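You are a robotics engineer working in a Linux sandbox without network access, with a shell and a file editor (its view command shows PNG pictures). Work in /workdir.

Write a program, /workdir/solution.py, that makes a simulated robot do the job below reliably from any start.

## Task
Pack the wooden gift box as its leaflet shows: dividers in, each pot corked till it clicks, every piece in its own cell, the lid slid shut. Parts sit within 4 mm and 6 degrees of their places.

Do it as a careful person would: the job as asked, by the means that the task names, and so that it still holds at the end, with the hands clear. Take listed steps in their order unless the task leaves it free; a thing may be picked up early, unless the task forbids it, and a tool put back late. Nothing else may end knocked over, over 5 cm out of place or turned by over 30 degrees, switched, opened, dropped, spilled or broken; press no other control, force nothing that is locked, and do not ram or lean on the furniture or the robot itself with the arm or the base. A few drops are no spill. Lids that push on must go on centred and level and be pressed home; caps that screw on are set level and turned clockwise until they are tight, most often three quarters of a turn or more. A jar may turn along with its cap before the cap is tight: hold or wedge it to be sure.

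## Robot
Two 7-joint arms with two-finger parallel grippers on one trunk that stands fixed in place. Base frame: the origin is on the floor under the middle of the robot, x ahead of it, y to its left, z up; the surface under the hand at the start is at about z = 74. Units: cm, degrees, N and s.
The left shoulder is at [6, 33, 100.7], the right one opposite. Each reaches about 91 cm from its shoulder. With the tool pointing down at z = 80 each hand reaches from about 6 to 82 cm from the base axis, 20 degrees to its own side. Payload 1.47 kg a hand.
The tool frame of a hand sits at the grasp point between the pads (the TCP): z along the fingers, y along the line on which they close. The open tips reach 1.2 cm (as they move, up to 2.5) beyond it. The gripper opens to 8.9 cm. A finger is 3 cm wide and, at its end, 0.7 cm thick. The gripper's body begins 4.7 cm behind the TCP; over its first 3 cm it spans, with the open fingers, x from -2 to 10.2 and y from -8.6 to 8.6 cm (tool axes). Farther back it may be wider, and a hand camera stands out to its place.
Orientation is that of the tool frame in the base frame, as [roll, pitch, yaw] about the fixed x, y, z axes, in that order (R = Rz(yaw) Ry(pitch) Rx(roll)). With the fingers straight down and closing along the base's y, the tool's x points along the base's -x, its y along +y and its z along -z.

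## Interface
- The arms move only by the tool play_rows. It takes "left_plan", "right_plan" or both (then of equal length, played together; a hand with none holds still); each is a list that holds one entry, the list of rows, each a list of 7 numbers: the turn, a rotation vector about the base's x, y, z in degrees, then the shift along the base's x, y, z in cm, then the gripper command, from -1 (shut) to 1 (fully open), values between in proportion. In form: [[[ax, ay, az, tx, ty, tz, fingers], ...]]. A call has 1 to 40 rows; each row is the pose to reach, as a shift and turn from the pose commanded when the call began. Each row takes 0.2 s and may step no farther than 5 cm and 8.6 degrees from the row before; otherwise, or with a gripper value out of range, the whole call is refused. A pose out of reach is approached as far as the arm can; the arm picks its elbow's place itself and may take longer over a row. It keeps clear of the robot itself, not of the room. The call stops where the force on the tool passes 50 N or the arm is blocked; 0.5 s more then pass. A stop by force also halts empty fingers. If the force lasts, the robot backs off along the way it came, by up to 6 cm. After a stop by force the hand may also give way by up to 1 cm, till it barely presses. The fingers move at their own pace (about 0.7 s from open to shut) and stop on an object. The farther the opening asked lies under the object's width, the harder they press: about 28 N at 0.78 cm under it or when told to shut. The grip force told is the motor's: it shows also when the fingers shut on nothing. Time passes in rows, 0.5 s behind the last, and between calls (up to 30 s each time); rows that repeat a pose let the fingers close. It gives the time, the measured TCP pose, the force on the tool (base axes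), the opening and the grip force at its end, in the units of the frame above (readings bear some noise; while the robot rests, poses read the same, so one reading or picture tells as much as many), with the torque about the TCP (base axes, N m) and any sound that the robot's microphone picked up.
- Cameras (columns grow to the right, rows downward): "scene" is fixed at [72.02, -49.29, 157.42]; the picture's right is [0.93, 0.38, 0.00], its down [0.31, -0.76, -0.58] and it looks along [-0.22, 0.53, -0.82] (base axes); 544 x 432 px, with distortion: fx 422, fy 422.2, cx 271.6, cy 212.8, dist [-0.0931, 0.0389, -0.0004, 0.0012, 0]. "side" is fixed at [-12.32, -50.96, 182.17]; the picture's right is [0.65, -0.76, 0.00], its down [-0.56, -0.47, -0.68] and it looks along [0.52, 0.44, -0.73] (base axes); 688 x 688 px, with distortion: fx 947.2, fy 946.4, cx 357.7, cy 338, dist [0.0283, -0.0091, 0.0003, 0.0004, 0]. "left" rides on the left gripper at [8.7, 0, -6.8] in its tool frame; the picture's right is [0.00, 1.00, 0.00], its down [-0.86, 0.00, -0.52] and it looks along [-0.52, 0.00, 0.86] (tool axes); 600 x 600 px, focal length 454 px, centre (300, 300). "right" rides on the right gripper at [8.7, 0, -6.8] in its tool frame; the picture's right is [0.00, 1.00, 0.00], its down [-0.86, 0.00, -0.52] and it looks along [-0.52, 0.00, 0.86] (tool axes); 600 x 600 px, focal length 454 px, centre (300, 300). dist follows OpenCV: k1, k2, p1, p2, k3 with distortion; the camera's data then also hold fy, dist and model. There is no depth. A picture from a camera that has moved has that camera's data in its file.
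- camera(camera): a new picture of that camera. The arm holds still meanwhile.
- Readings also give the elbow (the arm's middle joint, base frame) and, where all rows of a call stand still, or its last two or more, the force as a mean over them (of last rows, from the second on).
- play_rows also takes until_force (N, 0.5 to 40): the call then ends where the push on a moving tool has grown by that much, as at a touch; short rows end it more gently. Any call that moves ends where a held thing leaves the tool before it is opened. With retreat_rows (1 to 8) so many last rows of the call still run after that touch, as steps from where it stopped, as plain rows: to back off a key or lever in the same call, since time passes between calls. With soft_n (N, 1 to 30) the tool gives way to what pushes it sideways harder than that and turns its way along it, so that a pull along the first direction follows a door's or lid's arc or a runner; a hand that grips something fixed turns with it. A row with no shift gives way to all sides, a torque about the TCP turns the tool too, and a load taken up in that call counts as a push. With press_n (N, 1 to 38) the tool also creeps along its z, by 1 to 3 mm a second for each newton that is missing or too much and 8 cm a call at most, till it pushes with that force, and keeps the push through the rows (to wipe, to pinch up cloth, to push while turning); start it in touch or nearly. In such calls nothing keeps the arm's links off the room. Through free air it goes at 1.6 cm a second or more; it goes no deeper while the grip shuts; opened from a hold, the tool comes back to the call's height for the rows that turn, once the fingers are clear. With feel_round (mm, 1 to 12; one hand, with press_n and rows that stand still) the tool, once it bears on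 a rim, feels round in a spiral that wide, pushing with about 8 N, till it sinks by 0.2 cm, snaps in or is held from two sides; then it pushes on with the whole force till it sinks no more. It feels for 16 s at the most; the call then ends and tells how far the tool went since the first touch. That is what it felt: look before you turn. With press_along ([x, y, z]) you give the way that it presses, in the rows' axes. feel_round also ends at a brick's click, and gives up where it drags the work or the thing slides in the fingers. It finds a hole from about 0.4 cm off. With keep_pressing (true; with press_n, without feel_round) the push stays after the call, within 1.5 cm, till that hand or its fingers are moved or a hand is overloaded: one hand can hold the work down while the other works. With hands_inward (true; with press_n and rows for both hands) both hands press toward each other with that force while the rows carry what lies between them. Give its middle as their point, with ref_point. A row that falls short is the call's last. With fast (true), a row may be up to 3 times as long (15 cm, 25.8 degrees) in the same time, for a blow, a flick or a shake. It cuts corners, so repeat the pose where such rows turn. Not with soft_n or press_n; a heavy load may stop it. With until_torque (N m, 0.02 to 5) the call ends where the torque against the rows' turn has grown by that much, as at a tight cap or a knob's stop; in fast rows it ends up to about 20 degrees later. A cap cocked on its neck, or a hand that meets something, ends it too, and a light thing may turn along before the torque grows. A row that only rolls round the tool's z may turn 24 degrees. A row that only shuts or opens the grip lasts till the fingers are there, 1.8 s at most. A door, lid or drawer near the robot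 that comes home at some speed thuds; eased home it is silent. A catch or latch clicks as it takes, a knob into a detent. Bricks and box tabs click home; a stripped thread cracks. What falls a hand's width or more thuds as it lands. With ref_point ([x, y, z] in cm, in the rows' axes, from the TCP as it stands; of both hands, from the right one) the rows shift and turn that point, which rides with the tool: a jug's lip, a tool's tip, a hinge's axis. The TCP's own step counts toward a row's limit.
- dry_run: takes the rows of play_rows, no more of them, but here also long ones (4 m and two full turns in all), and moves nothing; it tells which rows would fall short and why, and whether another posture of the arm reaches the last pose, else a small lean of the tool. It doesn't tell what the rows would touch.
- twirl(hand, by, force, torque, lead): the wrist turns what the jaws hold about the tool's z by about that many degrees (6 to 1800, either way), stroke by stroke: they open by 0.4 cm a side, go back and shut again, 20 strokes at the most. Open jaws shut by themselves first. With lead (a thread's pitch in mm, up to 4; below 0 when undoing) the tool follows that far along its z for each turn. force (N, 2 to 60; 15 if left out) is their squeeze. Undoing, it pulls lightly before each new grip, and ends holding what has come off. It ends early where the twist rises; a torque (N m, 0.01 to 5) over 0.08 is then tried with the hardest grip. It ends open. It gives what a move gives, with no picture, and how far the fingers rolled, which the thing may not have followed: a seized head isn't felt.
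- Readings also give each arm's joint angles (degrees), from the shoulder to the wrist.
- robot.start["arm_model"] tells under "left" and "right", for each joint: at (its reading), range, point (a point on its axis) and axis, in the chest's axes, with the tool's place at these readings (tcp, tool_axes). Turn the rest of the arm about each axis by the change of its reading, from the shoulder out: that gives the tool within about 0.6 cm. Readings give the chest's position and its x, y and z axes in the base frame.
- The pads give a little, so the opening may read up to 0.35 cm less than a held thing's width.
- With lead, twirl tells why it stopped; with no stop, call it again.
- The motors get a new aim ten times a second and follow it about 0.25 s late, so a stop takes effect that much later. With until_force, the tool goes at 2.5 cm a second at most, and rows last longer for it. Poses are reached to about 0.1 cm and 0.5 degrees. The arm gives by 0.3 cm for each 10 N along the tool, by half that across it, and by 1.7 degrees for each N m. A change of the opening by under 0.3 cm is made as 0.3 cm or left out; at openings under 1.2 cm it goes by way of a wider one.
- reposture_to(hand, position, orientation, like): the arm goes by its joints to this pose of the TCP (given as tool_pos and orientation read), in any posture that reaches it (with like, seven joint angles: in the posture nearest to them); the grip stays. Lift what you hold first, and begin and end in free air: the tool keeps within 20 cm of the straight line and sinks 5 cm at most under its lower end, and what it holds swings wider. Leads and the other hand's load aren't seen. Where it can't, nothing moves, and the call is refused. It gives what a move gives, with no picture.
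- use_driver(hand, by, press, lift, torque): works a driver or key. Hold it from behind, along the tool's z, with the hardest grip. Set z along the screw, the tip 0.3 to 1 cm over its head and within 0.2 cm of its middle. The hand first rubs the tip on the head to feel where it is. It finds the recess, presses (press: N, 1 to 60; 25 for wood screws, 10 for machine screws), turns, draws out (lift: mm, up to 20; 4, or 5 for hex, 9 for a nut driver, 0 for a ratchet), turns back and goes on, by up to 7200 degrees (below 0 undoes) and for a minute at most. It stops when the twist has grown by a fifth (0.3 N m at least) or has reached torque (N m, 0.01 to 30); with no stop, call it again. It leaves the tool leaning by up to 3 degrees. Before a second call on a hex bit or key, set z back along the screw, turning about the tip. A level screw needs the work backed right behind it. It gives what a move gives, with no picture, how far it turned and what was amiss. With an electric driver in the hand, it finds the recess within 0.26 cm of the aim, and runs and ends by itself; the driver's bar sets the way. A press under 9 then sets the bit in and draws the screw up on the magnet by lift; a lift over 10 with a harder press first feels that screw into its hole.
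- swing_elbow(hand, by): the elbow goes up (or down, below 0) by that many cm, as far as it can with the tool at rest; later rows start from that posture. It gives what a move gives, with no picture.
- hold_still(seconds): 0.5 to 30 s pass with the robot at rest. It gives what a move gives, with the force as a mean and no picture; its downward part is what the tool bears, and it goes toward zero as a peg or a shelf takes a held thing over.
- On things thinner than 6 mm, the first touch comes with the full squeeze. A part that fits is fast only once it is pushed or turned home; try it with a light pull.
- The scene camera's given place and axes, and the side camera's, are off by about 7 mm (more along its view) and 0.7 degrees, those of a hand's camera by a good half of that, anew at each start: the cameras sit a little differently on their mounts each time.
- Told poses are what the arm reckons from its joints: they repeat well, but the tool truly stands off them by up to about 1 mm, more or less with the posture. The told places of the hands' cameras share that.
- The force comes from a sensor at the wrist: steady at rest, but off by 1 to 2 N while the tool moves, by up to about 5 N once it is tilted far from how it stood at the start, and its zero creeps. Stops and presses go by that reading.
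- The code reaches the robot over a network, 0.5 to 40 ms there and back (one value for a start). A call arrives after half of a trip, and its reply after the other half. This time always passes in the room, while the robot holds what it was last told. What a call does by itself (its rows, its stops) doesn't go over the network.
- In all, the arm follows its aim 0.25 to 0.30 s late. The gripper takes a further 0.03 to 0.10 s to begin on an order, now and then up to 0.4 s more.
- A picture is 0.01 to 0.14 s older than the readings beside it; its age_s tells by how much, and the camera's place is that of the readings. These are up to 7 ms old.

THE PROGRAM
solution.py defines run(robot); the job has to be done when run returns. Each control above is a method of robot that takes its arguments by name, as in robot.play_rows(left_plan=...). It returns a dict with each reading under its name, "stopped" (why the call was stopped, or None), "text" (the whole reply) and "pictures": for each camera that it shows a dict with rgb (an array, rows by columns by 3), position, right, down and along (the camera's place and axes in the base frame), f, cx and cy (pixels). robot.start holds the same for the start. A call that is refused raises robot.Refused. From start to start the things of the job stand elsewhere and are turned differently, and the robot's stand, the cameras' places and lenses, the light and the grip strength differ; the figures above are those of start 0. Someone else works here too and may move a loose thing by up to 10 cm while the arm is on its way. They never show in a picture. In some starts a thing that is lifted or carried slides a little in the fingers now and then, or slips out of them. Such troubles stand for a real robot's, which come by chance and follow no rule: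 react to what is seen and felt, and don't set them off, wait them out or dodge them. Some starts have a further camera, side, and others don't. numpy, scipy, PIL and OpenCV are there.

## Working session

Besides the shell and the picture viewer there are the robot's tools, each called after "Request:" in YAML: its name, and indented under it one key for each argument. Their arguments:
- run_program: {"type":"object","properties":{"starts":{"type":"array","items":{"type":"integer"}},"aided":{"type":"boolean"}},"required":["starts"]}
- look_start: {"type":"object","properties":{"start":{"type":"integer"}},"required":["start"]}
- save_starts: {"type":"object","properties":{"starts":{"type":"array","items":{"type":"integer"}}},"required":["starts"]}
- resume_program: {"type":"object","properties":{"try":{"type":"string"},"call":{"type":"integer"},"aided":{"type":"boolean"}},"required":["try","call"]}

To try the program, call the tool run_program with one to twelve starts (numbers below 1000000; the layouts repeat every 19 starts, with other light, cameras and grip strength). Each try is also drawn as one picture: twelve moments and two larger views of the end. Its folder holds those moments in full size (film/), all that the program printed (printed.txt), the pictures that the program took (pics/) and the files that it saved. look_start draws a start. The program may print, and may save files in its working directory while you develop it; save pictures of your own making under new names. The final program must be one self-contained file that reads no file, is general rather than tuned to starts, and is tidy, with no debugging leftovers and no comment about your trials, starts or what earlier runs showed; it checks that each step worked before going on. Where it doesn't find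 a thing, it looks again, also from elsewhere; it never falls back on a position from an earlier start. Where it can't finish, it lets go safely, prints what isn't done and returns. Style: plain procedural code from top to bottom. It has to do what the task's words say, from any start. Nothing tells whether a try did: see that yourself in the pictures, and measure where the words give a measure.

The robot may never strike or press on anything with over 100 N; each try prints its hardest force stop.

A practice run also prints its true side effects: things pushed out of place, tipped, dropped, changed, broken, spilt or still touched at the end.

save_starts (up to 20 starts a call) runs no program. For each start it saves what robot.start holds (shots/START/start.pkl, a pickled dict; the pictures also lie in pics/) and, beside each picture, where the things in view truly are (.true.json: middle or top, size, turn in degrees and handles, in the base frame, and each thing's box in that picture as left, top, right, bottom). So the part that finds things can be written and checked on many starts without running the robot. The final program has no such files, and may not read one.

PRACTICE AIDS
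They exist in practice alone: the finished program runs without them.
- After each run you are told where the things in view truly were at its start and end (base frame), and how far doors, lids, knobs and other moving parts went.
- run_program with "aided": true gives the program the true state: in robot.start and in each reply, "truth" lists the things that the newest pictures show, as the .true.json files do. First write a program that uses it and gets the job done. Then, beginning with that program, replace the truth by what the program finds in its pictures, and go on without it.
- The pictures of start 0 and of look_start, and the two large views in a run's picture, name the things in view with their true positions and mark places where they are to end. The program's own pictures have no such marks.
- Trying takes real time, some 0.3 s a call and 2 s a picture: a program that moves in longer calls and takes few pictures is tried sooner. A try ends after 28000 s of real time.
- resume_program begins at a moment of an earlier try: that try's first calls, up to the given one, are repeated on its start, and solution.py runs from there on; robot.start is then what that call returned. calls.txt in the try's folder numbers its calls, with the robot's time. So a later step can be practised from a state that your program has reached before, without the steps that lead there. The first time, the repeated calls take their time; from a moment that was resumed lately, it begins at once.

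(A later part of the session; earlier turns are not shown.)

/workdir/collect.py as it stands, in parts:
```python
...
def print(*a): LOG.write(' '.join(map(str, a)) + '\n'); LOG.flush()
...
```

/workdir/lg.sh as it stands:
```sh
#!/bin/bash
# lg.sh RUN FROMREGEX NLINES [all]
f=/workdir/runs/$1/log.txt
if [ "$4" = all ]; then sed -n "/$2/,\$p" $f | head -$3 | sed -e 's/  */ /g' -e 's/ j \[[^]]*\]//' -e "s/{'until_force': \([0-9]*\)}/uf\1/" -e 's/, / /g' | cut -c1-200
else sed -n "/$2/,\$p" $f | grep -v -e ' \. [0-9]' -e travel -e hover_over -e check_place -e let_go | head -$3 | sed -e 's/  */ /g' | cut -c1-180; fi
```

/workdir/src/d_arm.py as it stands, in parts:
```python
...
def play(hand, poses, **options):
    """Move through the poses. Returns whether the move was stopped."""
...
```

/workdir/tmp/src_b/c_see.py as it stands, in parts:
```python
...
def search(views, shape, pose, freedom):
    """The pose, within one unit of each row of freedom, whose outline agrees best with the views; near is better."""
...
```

Request:
run_program:
  starts: [360,361,362,363,364,365,366,367,368,369,370,371]
  aided: true

```text
start 360: the program ran to its end; ended at 792 s after 432 calls; force stops 0; side effects: none; picture: runs/035_start360/film.png
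truly, at the start (base frame, cm): gift box middle [61.4, 17.5, 77.7], turned 2.0 degrees; long divider middle [61.5, 34.1, 76.1], turned 0.0 degrees; short divider middle [61.5, 30.5, 76.1], turned 0.0 degrees; short divider middle [61.5, 26.9, 76.1], turned 0.0 degrees; red pot middle [54.9, 5.5, 76.2], turned 51.0 degrees; green pot middle [48.3, 32.1, 76.2], turned 50.0 degrees; purple pot middle [44.4, 21.8, 76.2], turned -165.0 degrees; yellow pot middle [47.2, 11.1, 76.2], turned 55.0 degrees; brass burner middle [49.3, -5.7, 76.8], turned 7.0 degrees; match holder middle [71.0, 3.8, 76.8], turned -78.0 degrees; sliding lid middle [62.7, -15.8, 75.0], turned 10.0 degrees; cork middle [47.3, -22.6, 75.0], turned 24.0 degrees; cork middle [62.2, 4.0, 75.0], turned -111.0 degrees; cork middle [41.1, -20.8, 75.0], turned -56.0 degrees; cork middle [43.1, -4.0, 75.0], turned -35.0 degrees; rose packet middle [59.0, 46.0, 75.1], turned -90.0 degrees
truly, at the end (base frame, cm): gift box middle [60.0, 13.9, 77.7], turned 75.0 degrees; long divider middle [60.1, 13.9, 76.3], turned 75.0 degrees; short divider middle [59.4, 11.4, 76.3], turned 165.0 degrees; short divider middle [60.8, 16.4, 76.3], turned 165.0 degrees; green pot middle [58.9, 19.8, 76.8], turned 116.0 degrees; purple pot middle [63.9, 18.3, 76.8], turned -90.0 degrees; brass burner middle [62.7, 13.2, 77.4], turned 112.0 degrees; match holder middle [57.4, 14.6, 77.4], turned -5.0 degrees; sliding lid middle [60.0, 14.1, 81.6], turned 75.0 degrees; cork middle [63.9, 18.3, 79.4], turned 149.0 degrees; cork middle [56.1, 9.5, 79.4], turned -65.0 degrees; cork middle [61.2, 8.1, 79.4], turned -24.0 degrees; cork middle [58.9, 19.8, 79.4], turned 131.0 degrees; filling plate middle [42.0, -57.0, 74.5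], turned -90.0 degrees; mailer right front ear middle [41.2, 60.5, 74.1], turned to -0.0 degrees (shut 90.0, open 0.0); mould half middle [42.3, -35.0, 76.3], turned -90.0 degrees
truly, parts that move: mailer right front ear turns from 90 (shut) to 0 (open) degrees: -0 at the start, -0 to -0 on the way, -0 at the end
The box is packed and shut.
VERDICT ok worst 0.14

start 361: the program ran to its end; ended at 775 s after 445 calls; force stops 0; side effects: none; picture: runs/035_start361/film.png
truly, at the start (base frame, cm): gift box middle [65.6, 8.0, 77.7], turned -81.0 degrees; long divider middle [61.5, 34.1, 76.1], turned 0.0 degrees; short divider middle [61.5, 30.5, 76.1], turned 0.0 degrees; short divider middle [61.5, 26.9, 76.1], turned 0.0 degrees; red pot middle [41.0, 29.0, 76.2], turned -111.0 degrees; green pot middle [40.1, 39.1, 76.2], turned 76.0 degrees; purple pot middle [48.8, 5.8, 76.2], turned -20.0 degrees; yellow pot middle [71.2, 23.2, 76.2], turned -39.0 degrees; brass burner middle [47.3, 19.6, 76.8], turned 104.0 degrees; match holder middle [49.2, -9.2, 76.8], turned -80.0 degrees; sliding lid middle [64.7, -15.7, 75.0], turned -63.0 degrees; cork middle [36.3, 10.9, 75.0], turned 9.0 degrees; cork middle [52.6, -3.3, 75.0], turned -170.0 degrees; cork middle [47.7, -15.2, 75.0], turned 53.0 degrees; cork middle [37.2, -3.3, 75.0], turned 59.0 degrees; mould half middle [42.3, -35.0, 76.3], turned -90.0 degrees
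truly, at the end (base frame, cm): gift box middle [62.3, 8.5, 77.7], turned -81.0 degrees; long divider middle [62.2, 8.5, 76.3], turned -81.0 degrees; short divider middle [61.8, 11.1, 76.3], turned 9.0 degrees; short divider middle [62.7, 5.8, 76.3], turned 9.0 degrees; red pot middle [64.0, 14.1, 76.8], turned -23.0 degrees; green pot middle [65.7, 3.5, 76.8], turned 58.0 degrees; yellow pot middle [58.9, 13.2, 76.8], turned -17.0 degrees; brass burner middle [59.6, 8.0, 77.4], turned 23.0 degrees; match holder middle [64.9, 8.8, 77.4], turned -131.0 degrees; sliding lid middle [62.2, 8.2, 81.6], turned -81.0 degrees; cork middle [64.0, 14.1, 79.4], turned 25.0 degrees; cork middle [58.9, 13.2, 79.4], turned -19.0 degrees; cork middle [60.6, 2.7, 79.4], turned 1.0 degrees; cork middle [65.7, 3.5, 79.4], turned 71.0 degrees; filling plate middle [42.0, -57.0, 74.5], turned -90.0 degrees; mailer right front ear middle [41.2, 60.5, 74.1], turned to -0.0 degrees (shut 90.0, open 0.0)
truly, parts that move: mailer right front ear turns from 90 (shut) to 0 (open) degrees: -0 at the start, -0 to -0 on the way, -0 at the end
Looking again: the cork 4 is not where it was.
The box is packed and shut.
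VERDICT ok worst 0.19

start 362: the program ran to its end; ended at 863 s after 456 calls; force stops 0; side effects: none; picture: runs/035_start362/film.png
truly, at the start (base frame, cm): gift box middle [61.1, 7.9, 77.7], turned 29.0 degrees; long divider middle [56.5, 29.1, 76.1], turned 0.0 degrees; short divider middle [56.5, 25.5, 76.1], turned 0.0 degrees; short divider middle [56.5, 21.9, 76.1], turned 0.0 degrees; red pot middle [40.6, 5.8, 76.2], turned -132.0 degrees; green pot middle [42.5, 26.6, 76.2], turned 169.0 degrees; purple pot middle [43.5, 16.2, 76.2], turned -122.0 degrees; yellow pot middle [45.0, -2.9, 76.2], turned -174.0 degrees; brass burner middle [50.1, -29.3, 76.8], turned -87.0 degrees; match holder middle [41.5, -11.8, 76.8], turned -5.0 degrees; sliding lid middle [56.5, -15.3, 75.0], turned -90.0 degrees; cork middle [68.3, -5.6, 75.0], turned 169.0 degrees; cork middle [33.7, 2.3, 75.0], turned 146.0 degrees; cork middle [44.7, -20.5, 75.0], turned 86.0 degrees; cork middle [34.3, -19.3, 75.0], turned -36.0 degrees; pin tamper middle [57.5, -36.0, 77.5], turned 0.0 degrees
truly, at the end (base frame, cm): gift box middle [60.0, 8.0, 77.7], turned 65.0 degrees; long divider middle [60.1, 8.0, 76.3], turned 65.0 degrees; short divider middle [58.9, 5.6, 76.3], turned -25.0 degrees; short divider middle [61.2, 10.5, 76.3], turned -25.0 degrees; red pot middle [55.4, 4.5, 76.8], turned -130.0 degrees; green pot middle [60.0, 14.0, 76.8], turned -136.0 degrees; purple pot middle [64.8, 11.8, 76.8], turned -53.0 degrees; yellow pot middle [60.3, 2.2, 76.8], turned -81.0 degrees; brass burner middle [62.4, 6.8, 77.4], turned -40.0 degrees; match holder middle [57.8, 9.2, 77.4], turned 100.0 degrees; sliding lid middle [60.2,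 8.2, 81.6], turned 65.0 degrees; cork middle [64.8, 11.8, 79.4], turned -6.0 degrees; cork middle [55.4, 4.5, 79.4], turned 58.0 degrees; cork middle [60.3, 2.2, 79.4], turned -159.0 degrees; cork middle [60.0, 14.0, 79.4], turned -51.0 degrees; mould half middle [37.3, -40.0, 76.3], turned -90.0 degrees
truly, parts that move: mailer right front ear turns from 90 (shut) to 0 (open) degrees: -0 at the start, -0 to -0 on the way, -0 at the end
Looking again: the cork 1 is not where it was.
The box is packed and shut.
VERDICT ok worst 0.22

start 363: the program ran to its end; ended at 905 s after 505 calls; force stops 0; side effects: none; picture: runs/035_start363/film.png
truly, at the start (base frame, cm): gift box middle [62.4, 15.6, 77.7], turned 101.0 degrees; long divider middle [56.5, 34.1, 76.1], turned 0.0 degrees; short divider middle [56.5, 30.5, 76.1], turned 0.0 degrees; short divider middle [56.5, 26.9, 76.1], turned 0.0 degrees; red pot middle [37.6, -15.0, 76.2], turned -11.0 degrees; green pot middle [39.7, 2.6, 76.2], turned 88.0 degrees; purple pot middle [39.6, 32.9, 76.2], turned -41.0 degrees; yellow pot middle [39.3, 11.5, 76.2], turned 13.0 degrees; brass burner middle [45.0, -8.2, 76.8], turned -61.0 degrees; match holder middle [48.4, 7.9, 76.8], turned -59.0 degrees; sliding lid middle [59.5, -13.4, 75.0], turned -104.0 degrees; cork middle [45.9, -21.2, 75.0], turned -180.0 degrees; cork middle [45.2, 23.4, 75.0], turned 119.0 degrees; cork middle [51.5, 0.5, 75.0], turned -107.0 degrees; cork middle [37.4, -25.7, 75.0], turned 30.0 degrees; sandal packet middle [43.5, 45.5, 75.1], turned -87.0 degrees
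truly, at the end (base frame, cm): gift box middle [60.1, 12.0, 77.7], turned 101.0 degrees; long divider middle [60.0, 12.0, 76.3], turned 101.0 degrees; short divider middle [60.6, 9.4, 76.3], turned -169.0 degrees; short divider middle [59.5, 14.6, 76.3], turned -169.0 degrees; red pot middle [58.5, 6.3, 76.8], turned -81.0 degrees; green pot middle [56.5, 16.7, 76.8], turned 39.0 degrees; purple pot middle [61.7, 17.7, 76.8], turned -131.0 degrees; yellow pot middle [63.7, 7.3, 76.8], turned -67.0 degrees; brass burner middle [62.6, 12.5, 77.4], turned -110.0 degrees; match holder middle [57.5, 11.5, 77.4], turned -137.0 degrees; sliding lid middle [60.0, 12.2, 81.6], turned 101.0 degrees; cork middle [58.5, 6.3, 79.4], turned 111.0 degrees; cork middle [63.7, 7.3, 79.4], turned 39.0 degrees; cork middle [56.5, 16.7, 79.4], turned 175.0 degrees; cork middle [61.7, 17.7, 79.4], turned 129.0 degrees; filling plate middle [37.0, -57.0, 74.5], turned -90.0 degrees
Looking again: the red pot slipped out of the fingers.
Looking again: the lid slipped out of the fingers.
The box is packed and shut.
VERDICT ok worst 0.10

start 364: the program ran to its end; ended at 908 s after 489 calls; force stops 0; side effects: none; picture: runs/035_start364/film.png
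truly, at the start (base frame, cm): gift box middle [70.1, 2.8, 77.7], turned -90.0 degrees; long divider middle [66.5, 24.1, 76.1], turned 0.0 degrees; short divider middle [66.5, 20.5, 76.1], turned 0.0 degrees; short divider middle [66.5, 16.9, 76.1], turned 0.0 degrees; red pot middle [45.9, 7.3, 76.2], turned -47.0 degrees; green pot middle [48.1, 24.2, 76.2], turned -93.0 degrees; purple pot middle [53.6, 13.2, 76.2], turned 1.0 degrees; yellow pot middle [52.9, -22.7, 76.2], turned 176.0 degrees; brass burner middle [45.6, 15.8, 76.8], turned -33.0 degrees; match holder middle [45.2, -27.2, 76.8], turned -111.0 degrees; sliding lid middle [72.7, -25.0, 75.0], turned 82.0 degrees; cork middle [58.1, -5.6, 75.0], turned -116.0 degrees; cork middle [56.7, -28.6, 75.0], turned -167.0 degrees; cork middle [69.8, -10.9, 75.0], turned -4.0 degrees; cork middle [58.2, 7.5, 75.0], turned 145.0 degrees; mould half middle [47.3, -45.0, 76.3], turned -90.0 degrees
truly, at the end (base frame, cm): gift box middle [64.4, 4.4, 77.7], turned -93.0 degrees; long divider middle [64.5, 4.4, 76.3], turned 87.0 degrees; short divider middle [64.6, 7.0, 76.3], turned -3.0 degrees; short divider middle [64.3, 1.7, 76.3], turned -3.0 degrees; red pot middle [67.4, 9.5, 76.8], turned 41.0 degrees; green pot middle [67.0, -0.8, 76.8], turned -66.0 degrees; purple pot middle [61.6, -0.7, 76.8], turned 29.0 degrees; yellow pot middle [62.0, 9.8, 76.8], turned 123.0 degrees; brass burner middle [61.9, 4.5, 77.4], turned -27.0 degrees; match holder middle [67.1, 4.2, 77.4], turned -165.0 degrees; sliding lid middle [64.4, 4.1, 81.6], turned -93.0 degrees; cork middle [67.0, -0.8, 79.4], turned -63.0 degrees; cork middle [62.0, 9.8, 79.4], turned 150.0 degrees; cork middle [61.6, -0.7, 79.4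], turned 54.0 degrees; cork middle [67.4, 9.5, 79.4], turned -138.0 degrees; mould half middle [47.3, -45.0, 76.3], turned -90.0 degrees
truly, parts that move: mailer front wall turns from 90 (shut) to 0 (open) degrees: 0 at the start, 0 to 0 on the way, 0 at the end
Looking again: the box is not where it was.
The box is packed and shut.
VERDICT ok worst 0.33

start 365: the program ran to its end; ended at 942 s after 512 calls; force stops 0; side effects: none; picture: runs/035_start365/film.png
truly, at the start (base frame, cm): gift box middle [63.5, -7.5, 77.7], turned 90.0 degrees; long divider middle [61.5, 14.1, 76.1], turned 0.0 degrees; short divider middle [61.5, 10.5, 76.1], turned 0.0 degrees; short divider middle [61.5, 6.9, 76.1], turned 0.0 degrees; red pot middle [44.4, -11.8, 76.2], turned -19.0 degrees; green pot middle [45.0, 15.8, 76.2], turned 137.0 degrees; purple pot middle [40.3, 5.8, 76.2], turned -17.0 degrees; yellow pot middle [41.0, -22.7, 76.2], turned 175.0 degrees; brass burner middle [51.0, -21.0, 76.8], turned 97.0 degrees; match holder middle [52.6, -30.2, 76.8], turned -51.0 degrees; sliding lid middle [69.3, -29.0, 75.0], turned -87.0 degrees; cork middle [56.1, -45.0, 75.0], turned -64.0 degrees; cork middle [39.9, -31.1, 75.0], turned 60.0 degrees; cork middle [51.5, -37.6, 75.0], turned -171.0 degrees; cork middle [54.0, -13.1, 75.0], turned -101.0 degrees; pin tamper middle [62.5, -51.0, 77.5], turned 0.0 degrees
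truly, at the end (base frame, cm): gift box middle [58.0, -6.6, 77.7], turned 89.0 degrees; long divider middle [58.0, -6.6, 76.3], turned 89.0 degrees; short divider middle [58.0, -9.2, 76.3], turned 179.0 degrees; short divider middle [58.1, -3.9, 76.3], turned -1.0 degrees; red pot middle [55.3, -11.7, 76.8], turned 29.0 degrees; green pot middle [55.3, -1.1, 76.8], turned 148.0 degrees; purple pot middle [60.8, -1.3, 76.8], turned 15.0 degrees; yellow pot middle [60.6, -11.9, 76.8], turned -126.0 degrees; brass burner middle [60.7, -6.7, 77.4], turned 122.0 degrees; match holder middle [55.4, -6.5, 77.4], turned 18.0 degrees; sliding lid middle [58.0, -6.4, 81.6], turned 89.0 degrees; cork middle [60.8, -1.3, 79.4], turned -12.0 degrees; cork middle [55.3, -11.7, 79.4], turned 117.0 degrees; cork middle [60.6, -11.9, 79.4], turned -92.0 degrees; cork middle [55.3, -1.1, 79.4], turned -50.0 degrees; mould half middle [42.3, -55.0, 76.3], turned -90.0 degrees
truly, parts that move: mailer front wall turns from 90 (shut) to 0 (open) degrees: 0 at the start, 0 to 0 on the way, 0 at the end
Looking again: the burner slipped out of the fingers.
Looking again: the burner is not where it was.
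The box is packed and shut.
VERDICT ok worst 0.21

start 366: the program ran to its end; ended at 823 s after 455 calls; force stops 0; side effects: none; picture: runs/035_start366/film.png
truly, at the start (base frame, cm): gift box middle [69.8, -9.9, 77.7], turned -61.0 degrees; long divider middle [66.5, 14.1, 76.1], turned 0.0 degrees; short divider middle [66.5, 10.5, 76.1], turned 0.0 degrees; short divider middle [66.5, 6.9, 76.1], turned 0.0 degrees; red pot middle [52.6, 11.4, 76.2], turned 140.0 degrees; green pot middle [44.3, 14.8, 76.2], turned 57.0 degrees; purple pot middle [49.7, 3.3, 76.2], turned 52.0 degrees; yellow pot middle [54.7, -6.5, 76.2], turned -60.0 degrees; brass burner middle [49.2, -23.4, 76.8], turned -117.0 degrees; match holder middle [52.3, -14.8, 76.8], turned -44.0 degrees; sliding lid middle [62.8, -30.7, 75.0], turned 92.0 degrees; cork middle [48.9, -44.9, 75.0], turned 18.0 degrees; cork middle [45.9, -11.0, 75.0], turned 111.0 degrees; cork middle [42.9, -1.3, 75.0], turned 147.0 degrees; cork middle [49.1, -31.7, 75.0], turned -166.0 degrees; sandal packet middle [53.5, 25.5, 75.1], turned -87.0 degrees
truly, at the end (base frame, cm): gift box middle [58.0, -3.9, 77.7], turned -61.0 degrees; long divider middle [58.0, -3.9, 76.3], turned -61.0 degrees; short divider middle [56.7, -1.6, 76.3], turned 29.0 degrees; short divider middle [59.3, -6.2, 76.3], turned 29.0 degrees; red pot middle [58.0, 2.2, 76.8], turned -162.0 degrees; green pot middle [62.9, -7.2, 76.8], turned 37.0 degrees; purple pot middle [58.5, -9.7, 76.8], turned 114.0 degrees; yellow pot middle [53.2, -0.5, 76.8], turned -21.0 degrees; brass burner middle [55.7, -5.1, 77.4], turned -32.0 degrees; match holder middle [60.4, -2.5, 77.4], turned -46.0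 degrees; sliding lid middle [58.1, -4.1, 81.6], turned -61.0 degrees; cork middle [58.5, -9.7, 79.4], turned 138.0 degrees; cork middle [62.9, -7.2, 79.4], turned -179.0 degrees; cork middle [58.0, 2.2, 79.4], turned -106.0 degrees; cork middle [53.2, -0.5, 79.4], turned -7.0 degrees; mould half middle [47.3, -55.0, 76.3], turned -90.0 degrees
truly, parts that move: mailer front wall turns from 90 (shut) to 0 (open) degrees: 0 at the start, 0 to 0 on the way, 0 at the end
The box is packed and shut.
VERDICT ok worst 0.31

start 367: the program ran to its end; ended at 890 s after 493 calls; force stops 0; side effects: none; picture: runs/035_start367/film.png
truly, at the start (base frame, cm): gift box middle [54.2, 0.3, 77.7], turned -104.0 degrees; long divider middle [51.5, 19.1, 76.1], turned 0.0 degrees; short divider middle [51.5, 15.5, 76.1], turned 0.0 degrees; short divider middle [51.5, 11.9, 76.1], turned 0.0 degrees; red pot middle [41.9, 8.1, 76.2], turned -92.0 degrees; green pot middle [30.4, 33.5, 76.2], turned -177.0 degrees; purple pot middle [40.5, -6.4, 76.2], turned 170.0 degrees; yellow pot middle [33.4, -4.2, 76.2], turned -65.0 degrees; brass burner middle [41.0, -19.3, 76.8], turned 30.0 degrees; match holder middle [31.1, 8.5, 76.8], turned 27.0 degrees; sliding lid middle [53.1, -29.3, 75.0], turned 180.0 degrees; cork middle [38.9, -28.1, 75.0], turned 88.0 degrees; cork middle [32.5, -28.4, 75.0], turned -61.0 degrees; cork middle [33.8, -22.4, 75.0], turned -129.0 degrees; cork middle [56.3, -19.1, 75.0], turned -39.0 degrees; sandal packet middle [38.5, 30.5, 75.1], turned -87.0 degrees
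truly, at the end (base frame, cm): gift box middle [54.5, -1.6, 77.7], turned -106.0 degrees; long divider middle [54.5, -1.6, 76.3], turned -106.0 degrees; short divider middle [55.2, 0.9, 76.3], turned -16.0 degrees; short divider middle [53.8, -4.1, 76.3], turned -15.0 degrees; red pot middle [58.4, 2.7, 76.8], turned -76.0 degrees; green pot middle [55.6, -7.4, 76.8], turned 163.0 degrees; purple pot middle [50.4, -6.0, 76.8], turned -173.0 degrees; yellow pot middle [53.3, 4.2, 76.8], turned -52.0 degrees; brass burner middle [52.0, -0.9, 77.4], turned 65.0 degrees; match holder middle [57.0, -2.3, 77.4], turned -44.0 degrees; sliding lid middle [54.3, -1.8, 81.6], turned -106.0 degrees; cork middle [50.4, -6.0, 79.4], turned 46.0 degrees; cork middle [53.3, 4.2, 79.4], turned -72.0 degrees; cork middle [55.6, -7.4, 79.4], turned 169.0 degrees; cork middle [58.4, 2.7, 79.4], turned 28.0 degrees; mould half middle [32.3, -50.0, 76.3], turned -90.0 degrees
truly, parts that move: mailer right front ear turns from 90 (shut) to 0 (open) degrees: -0 at the start, -0 to -0 on the way, -0 at the end
Looking again: the long divider does not sit right in the fingers.
The box is packed and shut.
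VERDICT ok worst 0.15

start 368: the program ran to its end; ended at 700 s after 394 calls; force stops 0; side effects: none; picture: runs/035_start368/film.png
truly, at the start (base frame, cm): gift box middle [63.1, -9.3, 77.7], turned -53.0 degrees; long divider middle [61.5, 19.1, 76.1], turned 0.0 degrees; short divider middle [61.5, 15.5, 76.1], turned 0.0 degrees; short divider middle [61.5, 11.9, 76.1], turned 0.0 degrees; red pot middle [47.7, -0.9, 76.2], turned -59.0 degrees; green pot middle [41.9, 11.1, 76.2], turned -77.0 degrees; purple pot middle [36.9, -11.9, 76.2], turned 1.0 degrees; yellow pot middle [46.4, -10.6, 76.2], turned 37.0 degrees; brass burner middle [41.0, -35.8, 76.8], turned 82.0 degrees; match holder middle [49.4, -34.3, 76.8], turned -7.0 degrees; sliding lid middle [65.0, -32.3, 75.0], turned 52.0 degrees; cork middle [49.0, 14.9, 75.0], turned -175.0 degrees; cork middle [56.8, 6.2, 75.0], turned 47.0 degrees; cork middle [44.7, -18.6, 75.0], turned -113.0 degrees; cork middle [39.0, -24.2, 75.0], turned 6.0 degrees; sandal packet middle [48.5, 30.5, 75.1], turned -87.0 degrees
truly, at the end (base frame, cm): gift box middle [58.1, -5.8, 77.7], turned -89.0 degrees; long divider middle [58.1, -5.8, 76.3], turned -89.0 degrees; short divider middle [58.0, -3.2, 76.3], turned 1.0 degrees; short divider middle [58.2, -8.5, 76.3], turned 1.0 degrees; red pot middle [60.7, -0.5, 76.8], turned -60.0 degrees; green pot middle [60.9, -11.0, 76.8], turned -64.0 degrees; purple pot middle [55.6, -11.2, 76.8], turned 35.0 degrees; yellow pot middle [55.5, -0.6, 76.8], turned 48.0 degrees; brass burner middle [55.6, -5.9, 77.4], turned 163.0 degrees; match holder middle [60.9, -5.7, 77.4], turned 75.0 degrees; sliding lid middle [58.1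, -6.1, 81.6], turned -89.0 degrees; cork middle [60.9, -11.0, 79.4], turned 118.0 degrees; cork middle [60.7, -0.5, 79.4], turned -42.0 degrees; cork middle [55.5, -0.6, 79.4], turned -1.0 degrees; cork middle [55.6, -11.2, 79.4], turned -82.0 degrees; mould half middle [42.3, -50.0, 76.3], turned -90.0 degrees
truly, parts that move: mailer right front ear turns from 90 (shut) to 0 (open) degrees: -0 at the start, -0 to -0 on the way, -0 at the end
The box is packed and shut.
VERDICT ok worst 0.16

start 369: the program ran to its end; ended at 711 s after 403 calls; force stops 0; side effects: none; picture: runs/035_start369/film.png
truly, at the start (base frame, cm): gift box middle [64.2, 11.8, 77.7], turned -92.0 degrees; long divider middle [61.5, 34.1, 76.1], turned 0.0 degrees; short divider middle [61.5, 30.5, 76.1], turned 0.0 degrees; short divider middle [61.5, 26.9, 76.1], turned 0.0 degrees; red pot middle [40.0, 14.3, 76.2], turned -64.0 degrees; green pot middle [49.1, 33.4, 76.2], turned 17.0 degrees; purple pot middle [44.8, 24.7, 76.2], turned 127.0 degrees; yellow pot middle [53.2, 5.9, 76.2], turned 115.0 degrees; brass burner middle [45.2, -0.3, 76.8], turned 148.0 degrees; match holder middle [52.2, 26.4, 76.8], turned -20.0 degrees; sliding lid middle [62.3, -7.8, 75.0], turned 22.0 degrees; cork middle [39.0, -0.5, 75.0], turned 100.0 degrees; cork middle [41.6, -15.5, 75.0], turned -2.0 degrees; cork middle [47.0, -11.4, 75.0], turned 88.0 degrees; cork middle [39.7, -10.0, 75.0], turned -43.0 degrees; sandal packet middle [48.5, 45.5, 75.1], turned -87.0 degrees
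truly, at the end (base frame, cm): gift box middle [60.2, 12.2, 77.7], turned -93.0 degrees; long divider middle [60.1, 12.2, 76.3], turned -93.0 degrees; short divider middle [60.3, 14.9, 76.3], turned -3.0 degrees; short divider middle [60.1, 9.5, 76.3], turned -3.0 degrees; red pot middle [63.1, 17.3, 76.8], turned 23.0 degrees; green pot middle [62.6, 6.7, 76.8], turned 82.0 degrees; purple pot middle [57.3, 7.1, 76.8], turned -145.0 degrees; yellow pot middle [57.7, 17.6, 76.8], turned 121.0 degrees; brass burner middle [57.4, 12.2, 77.4], turned 86.0 degrees; match holder middle [62.9, 12.0, 77.4], turned -12.0 degrees; sliding lid middle [60.1, 12.0, 81.6], turned -93.0 degrees; cork middle [63.1, 17.3, 79.4], turned -83.0 degrees; cork middle [57.3, 7.1, 79.4], turned 127.0 degrees; cork middle [57.7, 17.6, 79.4], turned -155.0 degrees; cork middle [62.6, 6.7, 79.4], turned -9.0 degrees; filling plate middle [42.0, -57.0, 74.5], turned -90.0 degrees
truly, parts that move: mailer right front ear turns from 90 (shut) to 0 (open) degrees: -0 at the start, -0 to -0 on the way, -0 at the end
The box is packed and shut.
VERDICT ok worst 0.21

start 370: the program ran to its end; ended at 732 s after 396 calls; force stops 0; side effects: none; picture: runs/035_start370/film.png
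truly, at the start (base frame, cm): gift box middle [53.6, -7.5, 77.7], turned 86.0 degrees; long divider middle [56.5, 14.1, 76.1], turned 0.0 degrees; short divider middle [56.5, 10.5, 76.1], turned 0.0 degrees; short divider middle [56.5, 6.9, 76.1], turned 0.0 degrees; red pot middle [47.2, 18.8, 76.2], turned -34.0 degrees; green pot middle [44.9, 6.9, 76.2], turned -136.0 degrees; purple pot middle [35.7, 20.8, 76.2], turned 91.0 degrees; yellow pot middle [35.4, -16.3, 76.2], turned -122.0 degrees; brass burner middle [37.0, 1.5, 76.8], turned -42.0 degrees; match holder middle [67.5, -18.1, 76.8], turned -146.0 degrees; sliding lid middle [62.3, -35.4, 75.0], turned -102.0 degrees; cork middle [38.4, -6.0, 75.0], turned -79.0 degrees; cork middle [48.0, -33.8, 75.0], turned -83.0 degrees; cork middle [48.8, -22.5, 75.0], turned -119.0 degrees; cork middle [36.0, -43.5, 75.0], turned 121.0 degrees; sandal packet middle [43.5, 25.5, 75.1], turned -87.0 degrees
truly, at the end (base frame, cm): gift box middle [53.8, -8.1, 77.7], turned 86.0 degrees; long divider middle [53.8, -8.1, 76.3], turned 86.0 degrees; short divider middle [53.6, -10.7, 76.3], turned -4.0 degrees; short divider middle [54.0, -5.5, 76.3], turned -4.0 degrees; red pot middle [50.9, -13.2, 76.8], turned -120.0 degrees; green pot middle [51.7, -2.7, 76.8], turned -107.0 degrees; purple pot middle [56.9, -3.0, 76.8], turned 86.0 degrees; brass burner middle [56.5, -8.4, 77.4], turned -16.0 degrees; match holder middle [51.2, -8.0, 77.4], turned -89.0 degrees; sliding lid middle [53.7, -7.9, 81.6], turned 86.0 degrees; cork middle [50.9, -13.2, 79.4], turned -135.0 degrees; cork middle [56.1, -13.6, 79.4], turned -8.0 degrees; cork middle [51.7, -2.7, 79.4], turned -51.0 degrees; cork middle [56.9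, -3.0, 79.4], turned -155.0 degrees; mould half middle [37.3, -55.0, 76.3], turned -90.0 degrees; mailer front wall middle [36.0, 51.0, 74.1], turned to 0.0 degrees (shut 90.0, open 0.0)
truly, parts that move: mailer front wall turns from 90 (shut) to 0 (open) degrees: 0 at the start, 0 to 0 on the way, 0 at the end
The box is packed and shut.
VERDICT ok worst 0.19

start 371: the program ran to its end; ended at 895 s after 478 calls; force stops 0; side effects: none; picture: runs/035_start371/film.png
truly, at the start (base frame, cm): gift box middle [65.3, -9.5, 77.7], turned 8.0 degrees; long divider middle [61.5, 14.1, 76.1], turned 0.0 degrees; short divider middle [61.5, 10.5, 76.1], turned 0.0 degrees; short divider middle [61.5, 6.9, 76.1], turned 0.0 degrees; red pot middle [42.9, -10.7, 76.2], turned 178.0 degrees; green pot middle [42.7, 1.6, 76.2], turned -157.0 degrees; purple pot middle [50.8, 0.9, 76.2], turned 49.0 degrees; yellow pot middle [45.5, 11.2, 76.2], turned 12.0 degrees; brass burner middle [72.5, -29.5, 76.8], turned -3.0 degrees; match holder middle [47.0, -30.5, 76.8], turned -67.0 degrees; sliding lid middle [60.4, -33.1, 75.0], turned -85.0 degrees; cork middle [49.8, -22.2, 75.0], turned 175.0 degrees; cork middle [50.2, -16.3, 75.0], turned 84.0 degrees; cork middle [47.9, -37.5, 75.0], turned -152.0 degrees; cork middle [49.0, -9.4, 75.0], turned 155.0 degrees; sandal packet middle [48.5, 25.5, 75.1], turned -87.0 degrees
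truly, at the end (base frame, cm): gift box middle [56.0, -6.0, 77.7], turned 55.0 degrees; long divider middle [56.0, -6.0, 76.3], turned 55.0 degrees; short divider middle [54.5, -8.2, 76.3], turned 145.0 degrees; short divider middle [57.5, -3.8, 76.3], turned 145.0 degrees; green pot middle [57.0, -0.2, 76.8], turned -134.0 degrees; purple pot middle [61.2, -3.1, 76.8], turned 44.0 degrees; brass burner middle [58.2, -7.4, 77.4], turned -18.0 degrees; match holder middle [53.8, -4.5, 77.4], turned -31.0 degrees; sliding lid middle [56.1, -5.8, 81.6], turned 55.0 degrees; cork middle [55.2, -11.9, 79.4], turned -158.0 degrees; cork middle [50.9, -8.8, 79.4], turned 141.0 degrees; cork middle [61.2, -3.1, 79.4], turned 142.0 degrees; cork middle [57.0, -0.2, 79.4], turned -112.0 degrees; mould half middle [42.3, -55.0, 76.3], turned -90.0 degrees; mailer front wall middle [41.0, 51.0, 74.1], turned to 0.0 degrees (shut 90.0, open 0.0); mailer right front ear middle [41.2, 40.5, 74.1], turned to -0.0 degrees (shut 90.0, open 0.0)
truly, parts that move: mailer front wall turns from 90 (shut) to 0 (open) degrees: 0 at the start, 0 to 0 on the way, 0 at the end; mailer right front ear turns from 90 (shut) to 0 (open) degrees: -0 at the start, -0 to -0 on the way, -0 at the end
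The box is packed and shut.
VERDICT ok worst 0.14
```

```bash
cd /workdir; for r in runs/035_start*; do grep -E " end " $r/log.txt | python3 -c "
import sys,re
import numpy as np
out=[]
for l in sys.stdin:
    m=re.search(r'end (.*) \[(.*)\]',l); e=np.array(m.group(2).split(),float)
    if np.linalg.norm(e)>0.18 and 'cork' not in m.group(1): out.append(m.group(1)+str(e))
print('$r'[-3:],*out)"; done; grep -n -B14 "does not sit right" runs/035_start367/log.txt | sed -e 's/  */ /g' -e 's/ j \[[^]]*\]//' | cut -c1-190
```

```text
360
361 green pot[ 0.17 -0.07 -0.  ]
362 match holder[ 0.16 -0.15  0.  ] red pot[ 0.18  0.04 -0.  ] yellow pot[ 0.17 -0.07 -0.  ] purple pot[ 0.17 -0.09 -0.  ]
363
364 green pot[-0.24  0.22 -0.  ]
365 green pot[ 0.15  0.15 -0.  ]
366 red pot[-0.04  0.31 -0.  ] purple pot[ 0.02  0.28 -0.  ]
367
368
369 brass burner[ 0.15 -0.15  0.  ]
370 green pot[-0.06 -0.18 -0.  ]
371
114- 126.1 . 78 play l 9 {'until_force': 6.0} [51.51 19.09 78.08 y-180.2 t0.1] w 1.65 F [-0.3, 0.3, 0.6] M [-0.05, -0.04, 0.0] 
115- 126.1 feel left [51.51 19.08 78.09 y-180.2 t0.0] -> -0.01
116- 127.0 . 79 play l 1 [51.51 19.09 78.07 y-180.2 t0.1] w 0.28 F [-0.4, 0.3, 0.6] M [-0.05, -0.05, 0.0] 
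117- 128.4 . 80 play l 4 [51.56 19.06 80.57 y-180.2 t0.1] w 0.28 F [0.0, -0.1, 0.1] M [0.01, 0.01, 0.0] 
118- 128.4 hover_over left box . 0.33
119- 128.4 travel left [48.75 -0.14 87.35 y75.3 t0.0]
120- 133.0 . 81 play l 20 [48.68 -0.12 87.36 y75.1 t0.3] w 0.28 F [-0.4, 0.3, 0.3] M [-0.05, -0.05, 0.01] 
121- 133.0 pic 22 left
122- 133.0 HELD long divider [-0. -0.01 -0.01] tilt 0 yaw -0.1
123- 133.0 fit ['box'] ([54.02 -2.07 74.00 y-104.9 t0.0] 0.69) moved [-0.14 -0.02 -0.03 0. ] err [ 0.02 -0.07 0.04] 0.1
124- 133.0 check_place . box -> 0.05
125- 133.0 reseat left [48.74 -0.15 81.48 y-104.9 t0.0]
126- 136.5 . 83 play l 14 {'until_force': 10} [48.77 -0.12 84.61 y75.1 t0.1] w 0.28 F [-0.5, 0.2, 0.6] M [-0.05, -0.08, 0.0] 
127- 136.5 feel left [48.74 -0.16 84.65 y75.1 t0.0] 10 0.20 -> -0.04
128: 136.5 TROUBLE the long divider does not sit right in the fingers
```

```bash
cd /workdir && ./lg.sh 035_start366 "fit_piece red pot" 40 all | grep -v -e travel -e hover_over -e check_place -e "pic " | sed -n '5,32p' | cut -c1-170; echo; ./lg.sh 035_start364 "fit_piece green pot" 40 all | grep -v -e travel -e hover_over -e check_place -e "pic " | sed -n '6,26p' | cut -c1-170
```

```text
 523.1 . 292 play r 2 uf12 [52.70 11.56 84.45 y-210.1 t0.1] w 4.73 F [0.5 0.1 -0.4] M [0.01 0.1 0.0] 
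 523.1 fit ['red corked'] ([52.71 11.53 74.00 y0.0 t0.0] 0.87) moved [ 0. -0.01 -0.04 0. ] err [0.01 0.03 0.7 ] -140.0
 525.1 . 294 play r 7 {'until_force': 6.0} [52.73 11.55 80.97 y-209.6 t0.1] w 4.73 F [0.2 -0.2 -0.4] M [0.04 0.06 0.01] 
 525.1 feel right [52.71 11.53 80.98 y-210.0 t0.0] -> -0.01
 525.1 fit ['red corked'] ([52.72 11.55 74.00 y0.0 t0.0] 0.78) moved [0. 0.01 0.02 0. ] err [0.02 0.05 0.7 ] -140.0
 526.4 . 296 play r 1 [52.78 11.53 80.96 y-209.6 t0.4] w 2.72 F [0.1 -0.2 -0.4] M [-0.02 0.04 0.0] 
 530.3 . 297 play r 17 [56.54 1.97 90.66 y-139.2 t0.3] w 2.72 F [0.3 -0.4 -1.0] M [0.08 0.07 0.0] 
 530.3 HELD red pot [ 0.21 -0.03 0.71] tilt 1 yaw 140.6
 530.3 fit ['box'] ([57.99 -3.64 74.00 y-49.2 t0.0] 0.89) moved [-0.05 -0.02 0.12 0. ] err [-0.01 0.06 0.04] -0.2
 531.3 . 299 play r 2 uf12 [56.58 2.16 90.63 y-139.2 t0.3] w 2.72 F [0.0 -0.1 -1.2] M [0.03 0.02 0.0] 
 536.8 . 300 play r 24 uf5 [56.57 2.13 83.46 y-139.2 t0.6] w 2.72 F [0.1 -0.3 -0.9] M [0.04 0.03 0.01] 
 538.6 . 301 play r 7 uf5 [56.62 2.17 82.30 y-139.2 t0.7] w 2.72 F [0.1 -0.4 -0.1] M [0.05 0.06 0.01] stopped in row 7 (right hand): the force on the tool changed 
 538.6 feel right [56.59 2.14 81.41 y-139.2 t0.4] 5 0.30 -> 0.89
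 538.6 let_go right 0.50
 539.5 . 302 play r 1 [56.61 2.17 82.29 y-139.2 t0.7] w 3.2 F [-0.3 0.0 -0.6] M [0.01 -0.02 0.01] 
 540.9 . 303 play r 4 [56.59 2.13 87.78 y-139.2 t0.7] w 3.2 F [0.4 -0.4 -0.4] M [0.06 0.08 0.01] 
 540.9 fit_piece green pot
 540.9 take right green pot [0.00 0.00 6.98 y-130.0 t0.0] 2.74
 541.9 . 304 play r 1 [56.58 2.13 87.78 y-139.2 t0.7] w 4.73 F [0.5 -0.3 -0.4] M [0.04 0.09 0.01] 
 542.8 . 305 play r 1 [56.58 2.08 90.99 y-139.3 t0.7] w 4.73 F [-0.3 0.1 -0.6] M [-0.02 -0.01 0.0] 
 544.3 . 306 repo r [44.37 14.92 90.98 y-129.9 t0.1] w 4.73 F [0.2 -0.2 -0.6] M [0.02 0.07 0.01] 
 547.8 . 307 play r 15 uf12 [44.37 14.87 84.49 y-130.0 t0.2] w 4.73 F [0.1 -0.2 -0.5] M [0.04 0.04 0.01] 
 547.8 fit ['green corked'] ([44.40 14.81 74.00 y0.0 t0.0] 0.82) moved [ 0. 0.01 -0.1 0. ] err [-0. 0.01 0.7 ] -57.0

 561.4 . 311 repo l [48.15 24.36 91.06 y-269.9 t0.2] w 4.72 F [-0.1 0.0 -0.4] M [0.0 -0.01 0.0] 
 565.0 . 312 play l 15 uf12 [48.13 24.26 84.39 y-269.9 t0.3] w 4.72 F [-0.2 -0.3 -0.2] M [0.05 -0.02 0.0] 
 565.0 fit ['green corked'] ([48.25 24.32 74.00 y0.0 t0.0] 0.77) moved [ 0. 0.11 -0. 0. ] err [0.05 0.02 0.7 ] 92.0
 566.1 . 314 play l 2 uf12 [48.25 24.35 84.49 y89.6 t0.1] w 4.72 F [-0.2 -0.3 -0.4] M [0.05 -0.02 0.01] 
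 568.3 . 315 play l 8 {'until_force': 6.0} [48.26 24.30 80.91 y-269.9 t0.1] w 4.72 F [0.1 -0.4 0.1] M [0.06 0.03 0.01] 
 568.3 feel left [48.25 24.32 80.98 y90.0 t0.0] -> -0.07
 568.3 fit ['green corked'] ([48.27 24.30 74.00 y0.0 t0.0] 0.72) moved [ 0. 0.03 -0.02 0. ] err [0.07 0. 0.7 ] 92.0
 569.6 . 317 play l 1 [48.29 24.31 80.94 y-269.9 t0.1] w 2.75 F [0.1 -0.4 0.1] M [0.05 0.01 0.01] 
 569.6 set_down left [46.40 8.00 74.00 y0.0 t0.0]
 573.0 . 318 play l 14 [46.41 7.95 88.63 y-269.9 t0.1] w 2.75 F [-0.1 -0.1 -0.9] M [0.02 -0.01 0.0] 
 575.9 . 319 play l 12 uf12 [46.38 8.07 83.12 y-269.9 t0.1] w 2.75 F [0.2 -0.6 -1.2] M [0.09 0.04 0.0] 
 579.4 . 320 play l 13 uf5 [46.45 8.06 80.92 y-269.9 t0.1] w 2.75 F [-0.3 -0.2 -0.2] M [0.05 -0.03 0.01] stopped in row 13 (left hand): the force on the tool changed 
 579.4 feel left [46.41 8.01 80.64 y-269.9 t0.1] 5 0.20 -> 0.28
 579.4 let_go left
 580.4 . 321 play l 1 [46.45 8.06 80.92 y-269.9 t0.1] w 4.32 F [-0.1 -0.2 -0.1] M [0.04 -0.02 0.01] 
 581.8 . 322 play l 4 [46.43 8.06 86.46 y-269.9 t0.2] w 4.32 F [0.4 -0.1 -0.2] M [0.02 0.05 -0.01] 
 581.8 take right green pot [0.00 -0.00 6.98 y-210.0 t0.0] 2.74
 582.8 . 323 play l 2 [46.41 8.06 90.98 y-269.9 t0.2] w 4.32 F [0.1 -0.3 -0.5] M [0.05 0.02 0.0] 
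 585.3 . 324 repo l [29.99 50.03 104.04 y75.2 t0.0] w 4.32 F [0.0 -0.3 0.0] M [0.05 0.01 0.0] 
 586.4 . 325 play r 1 [29.98 -50.03 104.01 y-75.2 t0.2] w 4.75 F [-0.2 -0.2 -0.1] M [0.02 -0.01 0.01] 
 591.4 . 326 repo r [46.42 8.02 90.97 y-210.2 t0.1] w 4.75 F [-0.3 0.0 0.2] M [0.0 -0.03 0.01] 
```

```bash
cd /workdir && cat > tmp/enderr.py <<'E'
import glob, re, sys, numpy as np, collections
D = collections.defaultdict(list)
for f in sorted(glob.glob('runs/0[1-9][0-9]_start*/log.txt')):
    if int(f[5:8]) < int(sys.argv[1]): continue
    t = open(f).read()
    for m in re.finditer(r' end (.*) \[(.*)\]', t):
        e = np.array(m.group(2).split(), float)
        if np.linalg.norm(e) < 1: D[m.group(1)].append((*e[:2], f[5:-8]))
for n, v in D.items():
    e = np.array([x[:2] for x in v]); r = np.hypot(*e.T)
    print(f'{n:14s} n {len(v):3d} mean {e.mean(0).round(2)} sd {e.std(0).round(2)} >.25: {(r>.25).sum()}', [(x[2], x[0], x[1]) for x in [(float(a), float(b), c) for a, b, c in v] if np.hypot(x[0], x[1]) > .3 and n != 'cork'])
E
python3 tmp/enderr.py 18
```

```text
long divider   n  81 mean [ 0. -0.] sd [0.04 0.04] >.25: 0 []
short divider  n 158 mean [0. 0.] sd [0.05 0.05] >.25: 0 []
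sliding lid    n  69 mean [ 0.04 -0.01] sd [0.05 0.06] >.25: 0 []
brass burner   n  70 mean [0.02 0.04] sd [0.07 0.11] >.25: 1 []
match holder   n  69 mean [0.01 0.01] sd [0.07 0.09] >.25: 0 []
red pot        n  70 mean [0.06 0.01] sd [0.09 0.1 ] >.25: 5 [('020_start113', 0.3, 0.18), ('035_start366', -0.04, 0.31)]
cork           n 278 mean [0.02 0.01] sd [0.1 0.1] >.25: 14 []
green pot      n  70 mean [-0.  0.] sd [0.11 0.12] >.25: 6 [('020_start117', -0.05, -0.41), ('027_start333', -0.14, -0.27), ('027_start337', 0.3, 0.09), ('029_start342', 0.22, 0.22), ('035_start364', -0.24, 0.22)]
yellow pot     n  69 mean [0.04 0.02] sd [0.08 0.09] >.25: 2 [('018_start104', 0.38, -0.1)]
purple pot     n  69 mean [-0.    0.01] sd [0.08 0.1 ] >.25: 1 []
```

```bash
cd /workdir && cat > tmp/enderr2.py <<'E'
import glob, re, sys, numpy as np
np.set_printoptions(precision=2, suppress=True, linewidth=200)
rows = []
num = lambda s: np.array(s.replace(',', ' ').split(), float)
for f in sorted(glob.glob('runs/0[1-9][0-9]_start*/log.txt')):
    if int(f[5:8]) < int(sys.argv[1]): continue
    t = open(f).read()
    for name in ('red pot', 'green pot', 'yellow pot', 'purple pot'):
        m = re.search(r' end %s \[(.*)\]' % name, t)
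        if not m or np.linalg.norm(num(m.group(1))) > 1 or 'fit_piece ' + name not in t: continue
        s = t[t.rindex('fit_piece ' + name):]; 
        if 'let_go left 0.50' not in s and 'let_go right 0.50' not in s: continue
        s = s[:re.search(r'let_go \w+ 0.50', s).start()]
        H = re.findall(r'HELD (.*) \[(.*)\] tilt (\d+)', s); F = re.findall(r'feel \w+ \[(\S+) (\S+) (\S+) y(\S+) t.*-> (\S+)', s); B = re.findall(r"fit \['box'\] \(\[\S+ \S+ \S+ y(\S+) .*err \[(.*)\]", s)
        P = re.findall(r' \. \d+ play.*\[(\S+) (\S+) (\S+) y\S+ t(\S+)\] w', s)
        if not (H and B): continue
        yb = np.radians(float(B[-1][0]) + 90); R = np.array([[np.cos(yb - np.pi/2 + np.pi/2), np.sin(yb)], [-np.sin(yb), np.cos(yb)]])
        yb = np.radians(float(B[-1][0])); R = np.array([[np.cos(yb), np.sin(yb)], [-np.sin(yb), np.cos(yb)]])
        yt = np.radians(float(F[-1][3])); h = num(H[-1][1]); hw = -h[0] * np.array([np.cos(yt), np.sin(yt)]) + h[1] * np.array([-np.sin(yt), np.cos(yt)])
        tool = np.array(P[-1][:2], float) - np.array(F[-1][:2], float)
        rows.append((f[5:-8], name, num(m.group(1))[:2], R @ hw, R @ tool, R @ num(B[-1][1])[:2], h[2], int(H[-1][2]), float(F[-1][4])))
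E, Hh, T, B = (np.array([r[k] for r in rows]) for k in (2, 3, 4, 5))
print(len(rows), 'sd end', E.std(0), 'held', Hh.std(0), 'tool', T.std(0), 'box', B.std(0), 'resid', (E - Hh - T - B).std(0), (E - Hh).std(0))
for r in rows:
    if np.linalg.norm(r[2]) > 0.25: print(*r)
E
python3 tmp/enderr2.py 18
```

```text
278 sd end [0.1 0.1] held [0.06 0.09] tool [0.04 0.04] box [0.06 0.06] resid [0.1  0.08] [0.11 0.09]
018_start100 red pot [0.23 0.16] [-0.03  0.17] [-0.    0.04] [0.06 0.02] 0.64 0 0.88
018_start104 yellow pot [ 0.38 -0.1 ] [ 0.03 -0.07] [ 0.06 -0.06] [-0.03 -0.05] 0.69 0 0.18
020_start113 red pot [0.3  0.18] [-0.03  0.21] [-0.04  0.02] [ 0.02 -0.17] 0.68 0 0.95
020_start117 green pot [-0.05 -0.41] [-0.06 -0.06] [-0.    0.02] [ 0.04 -0.02] 0.73 0 0.83
022_start301 yellow pot [-0.03  0.26] [0.03 0.14] [-0.05  0.09] [-0.02 -0.13] 0.66 0 0.88
027_start333 green pot [-0.14 -0.27] [-0.03 -0.18] [ 0.   -0.06] [0.05 0.03] 0.72 0 0.97
027_start336 green pot [-0.2   0.19] [ 0.02 -0.03] [0.01 0.08] [-0.03 -0.03] 0.66 0 0.89
027_start337 green pot [0.3  0.09] [ 0.05 -0.03] [0.03 0.11] [-0.06  0.03] 0.68 0 0.84
029_start342 green pot [0.22 0.22] [-0.03 -0.02] [0.04 0.07] [-0.04 -0.04] 0.69 0 0.81
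029_start343 red pot [0.23 0.13] [0.02 0.01] [0.03 0.06] [ 0.03 -0.04] 0.71 0 0.82
030_start346 red pot [ 0.25 -0.04] [-0.02  0.15] [ 0.02 -0.03] [0.03 0.02] 0.68 0 0.98
035_start364 green pot [-0.24  0.22] [-0.07  0.02] [0.02 0.07] [ 0.06 -0.04] 0.69 0 0.9
035_start366 red pot [-0.04  0.31] [-0.03  0.21] [-0.    0.04] [-0.05  0.03] 0.71 1 0.89
035_start366 purple pot [0.02 0.28] [-0.06  0.15] [0.02 0.05] [ 0.03 -0.01] 0.68 0 0.94
```

```bash
cd /workdir && cat >> tmp/enderr2.py <<'E'
print('left/slide', sorted((round(r[8], 2), round(float(r[6]) - .69, 2)) for r in rows if r[8] > 1.03 or r[8] < 0.7))
E
python3 tmp/enderr2.py 18 | tail -1
```

```text
left/slide [(0.18, 0.0), (0.68, -0.03), (1.05, 0.11)]
```

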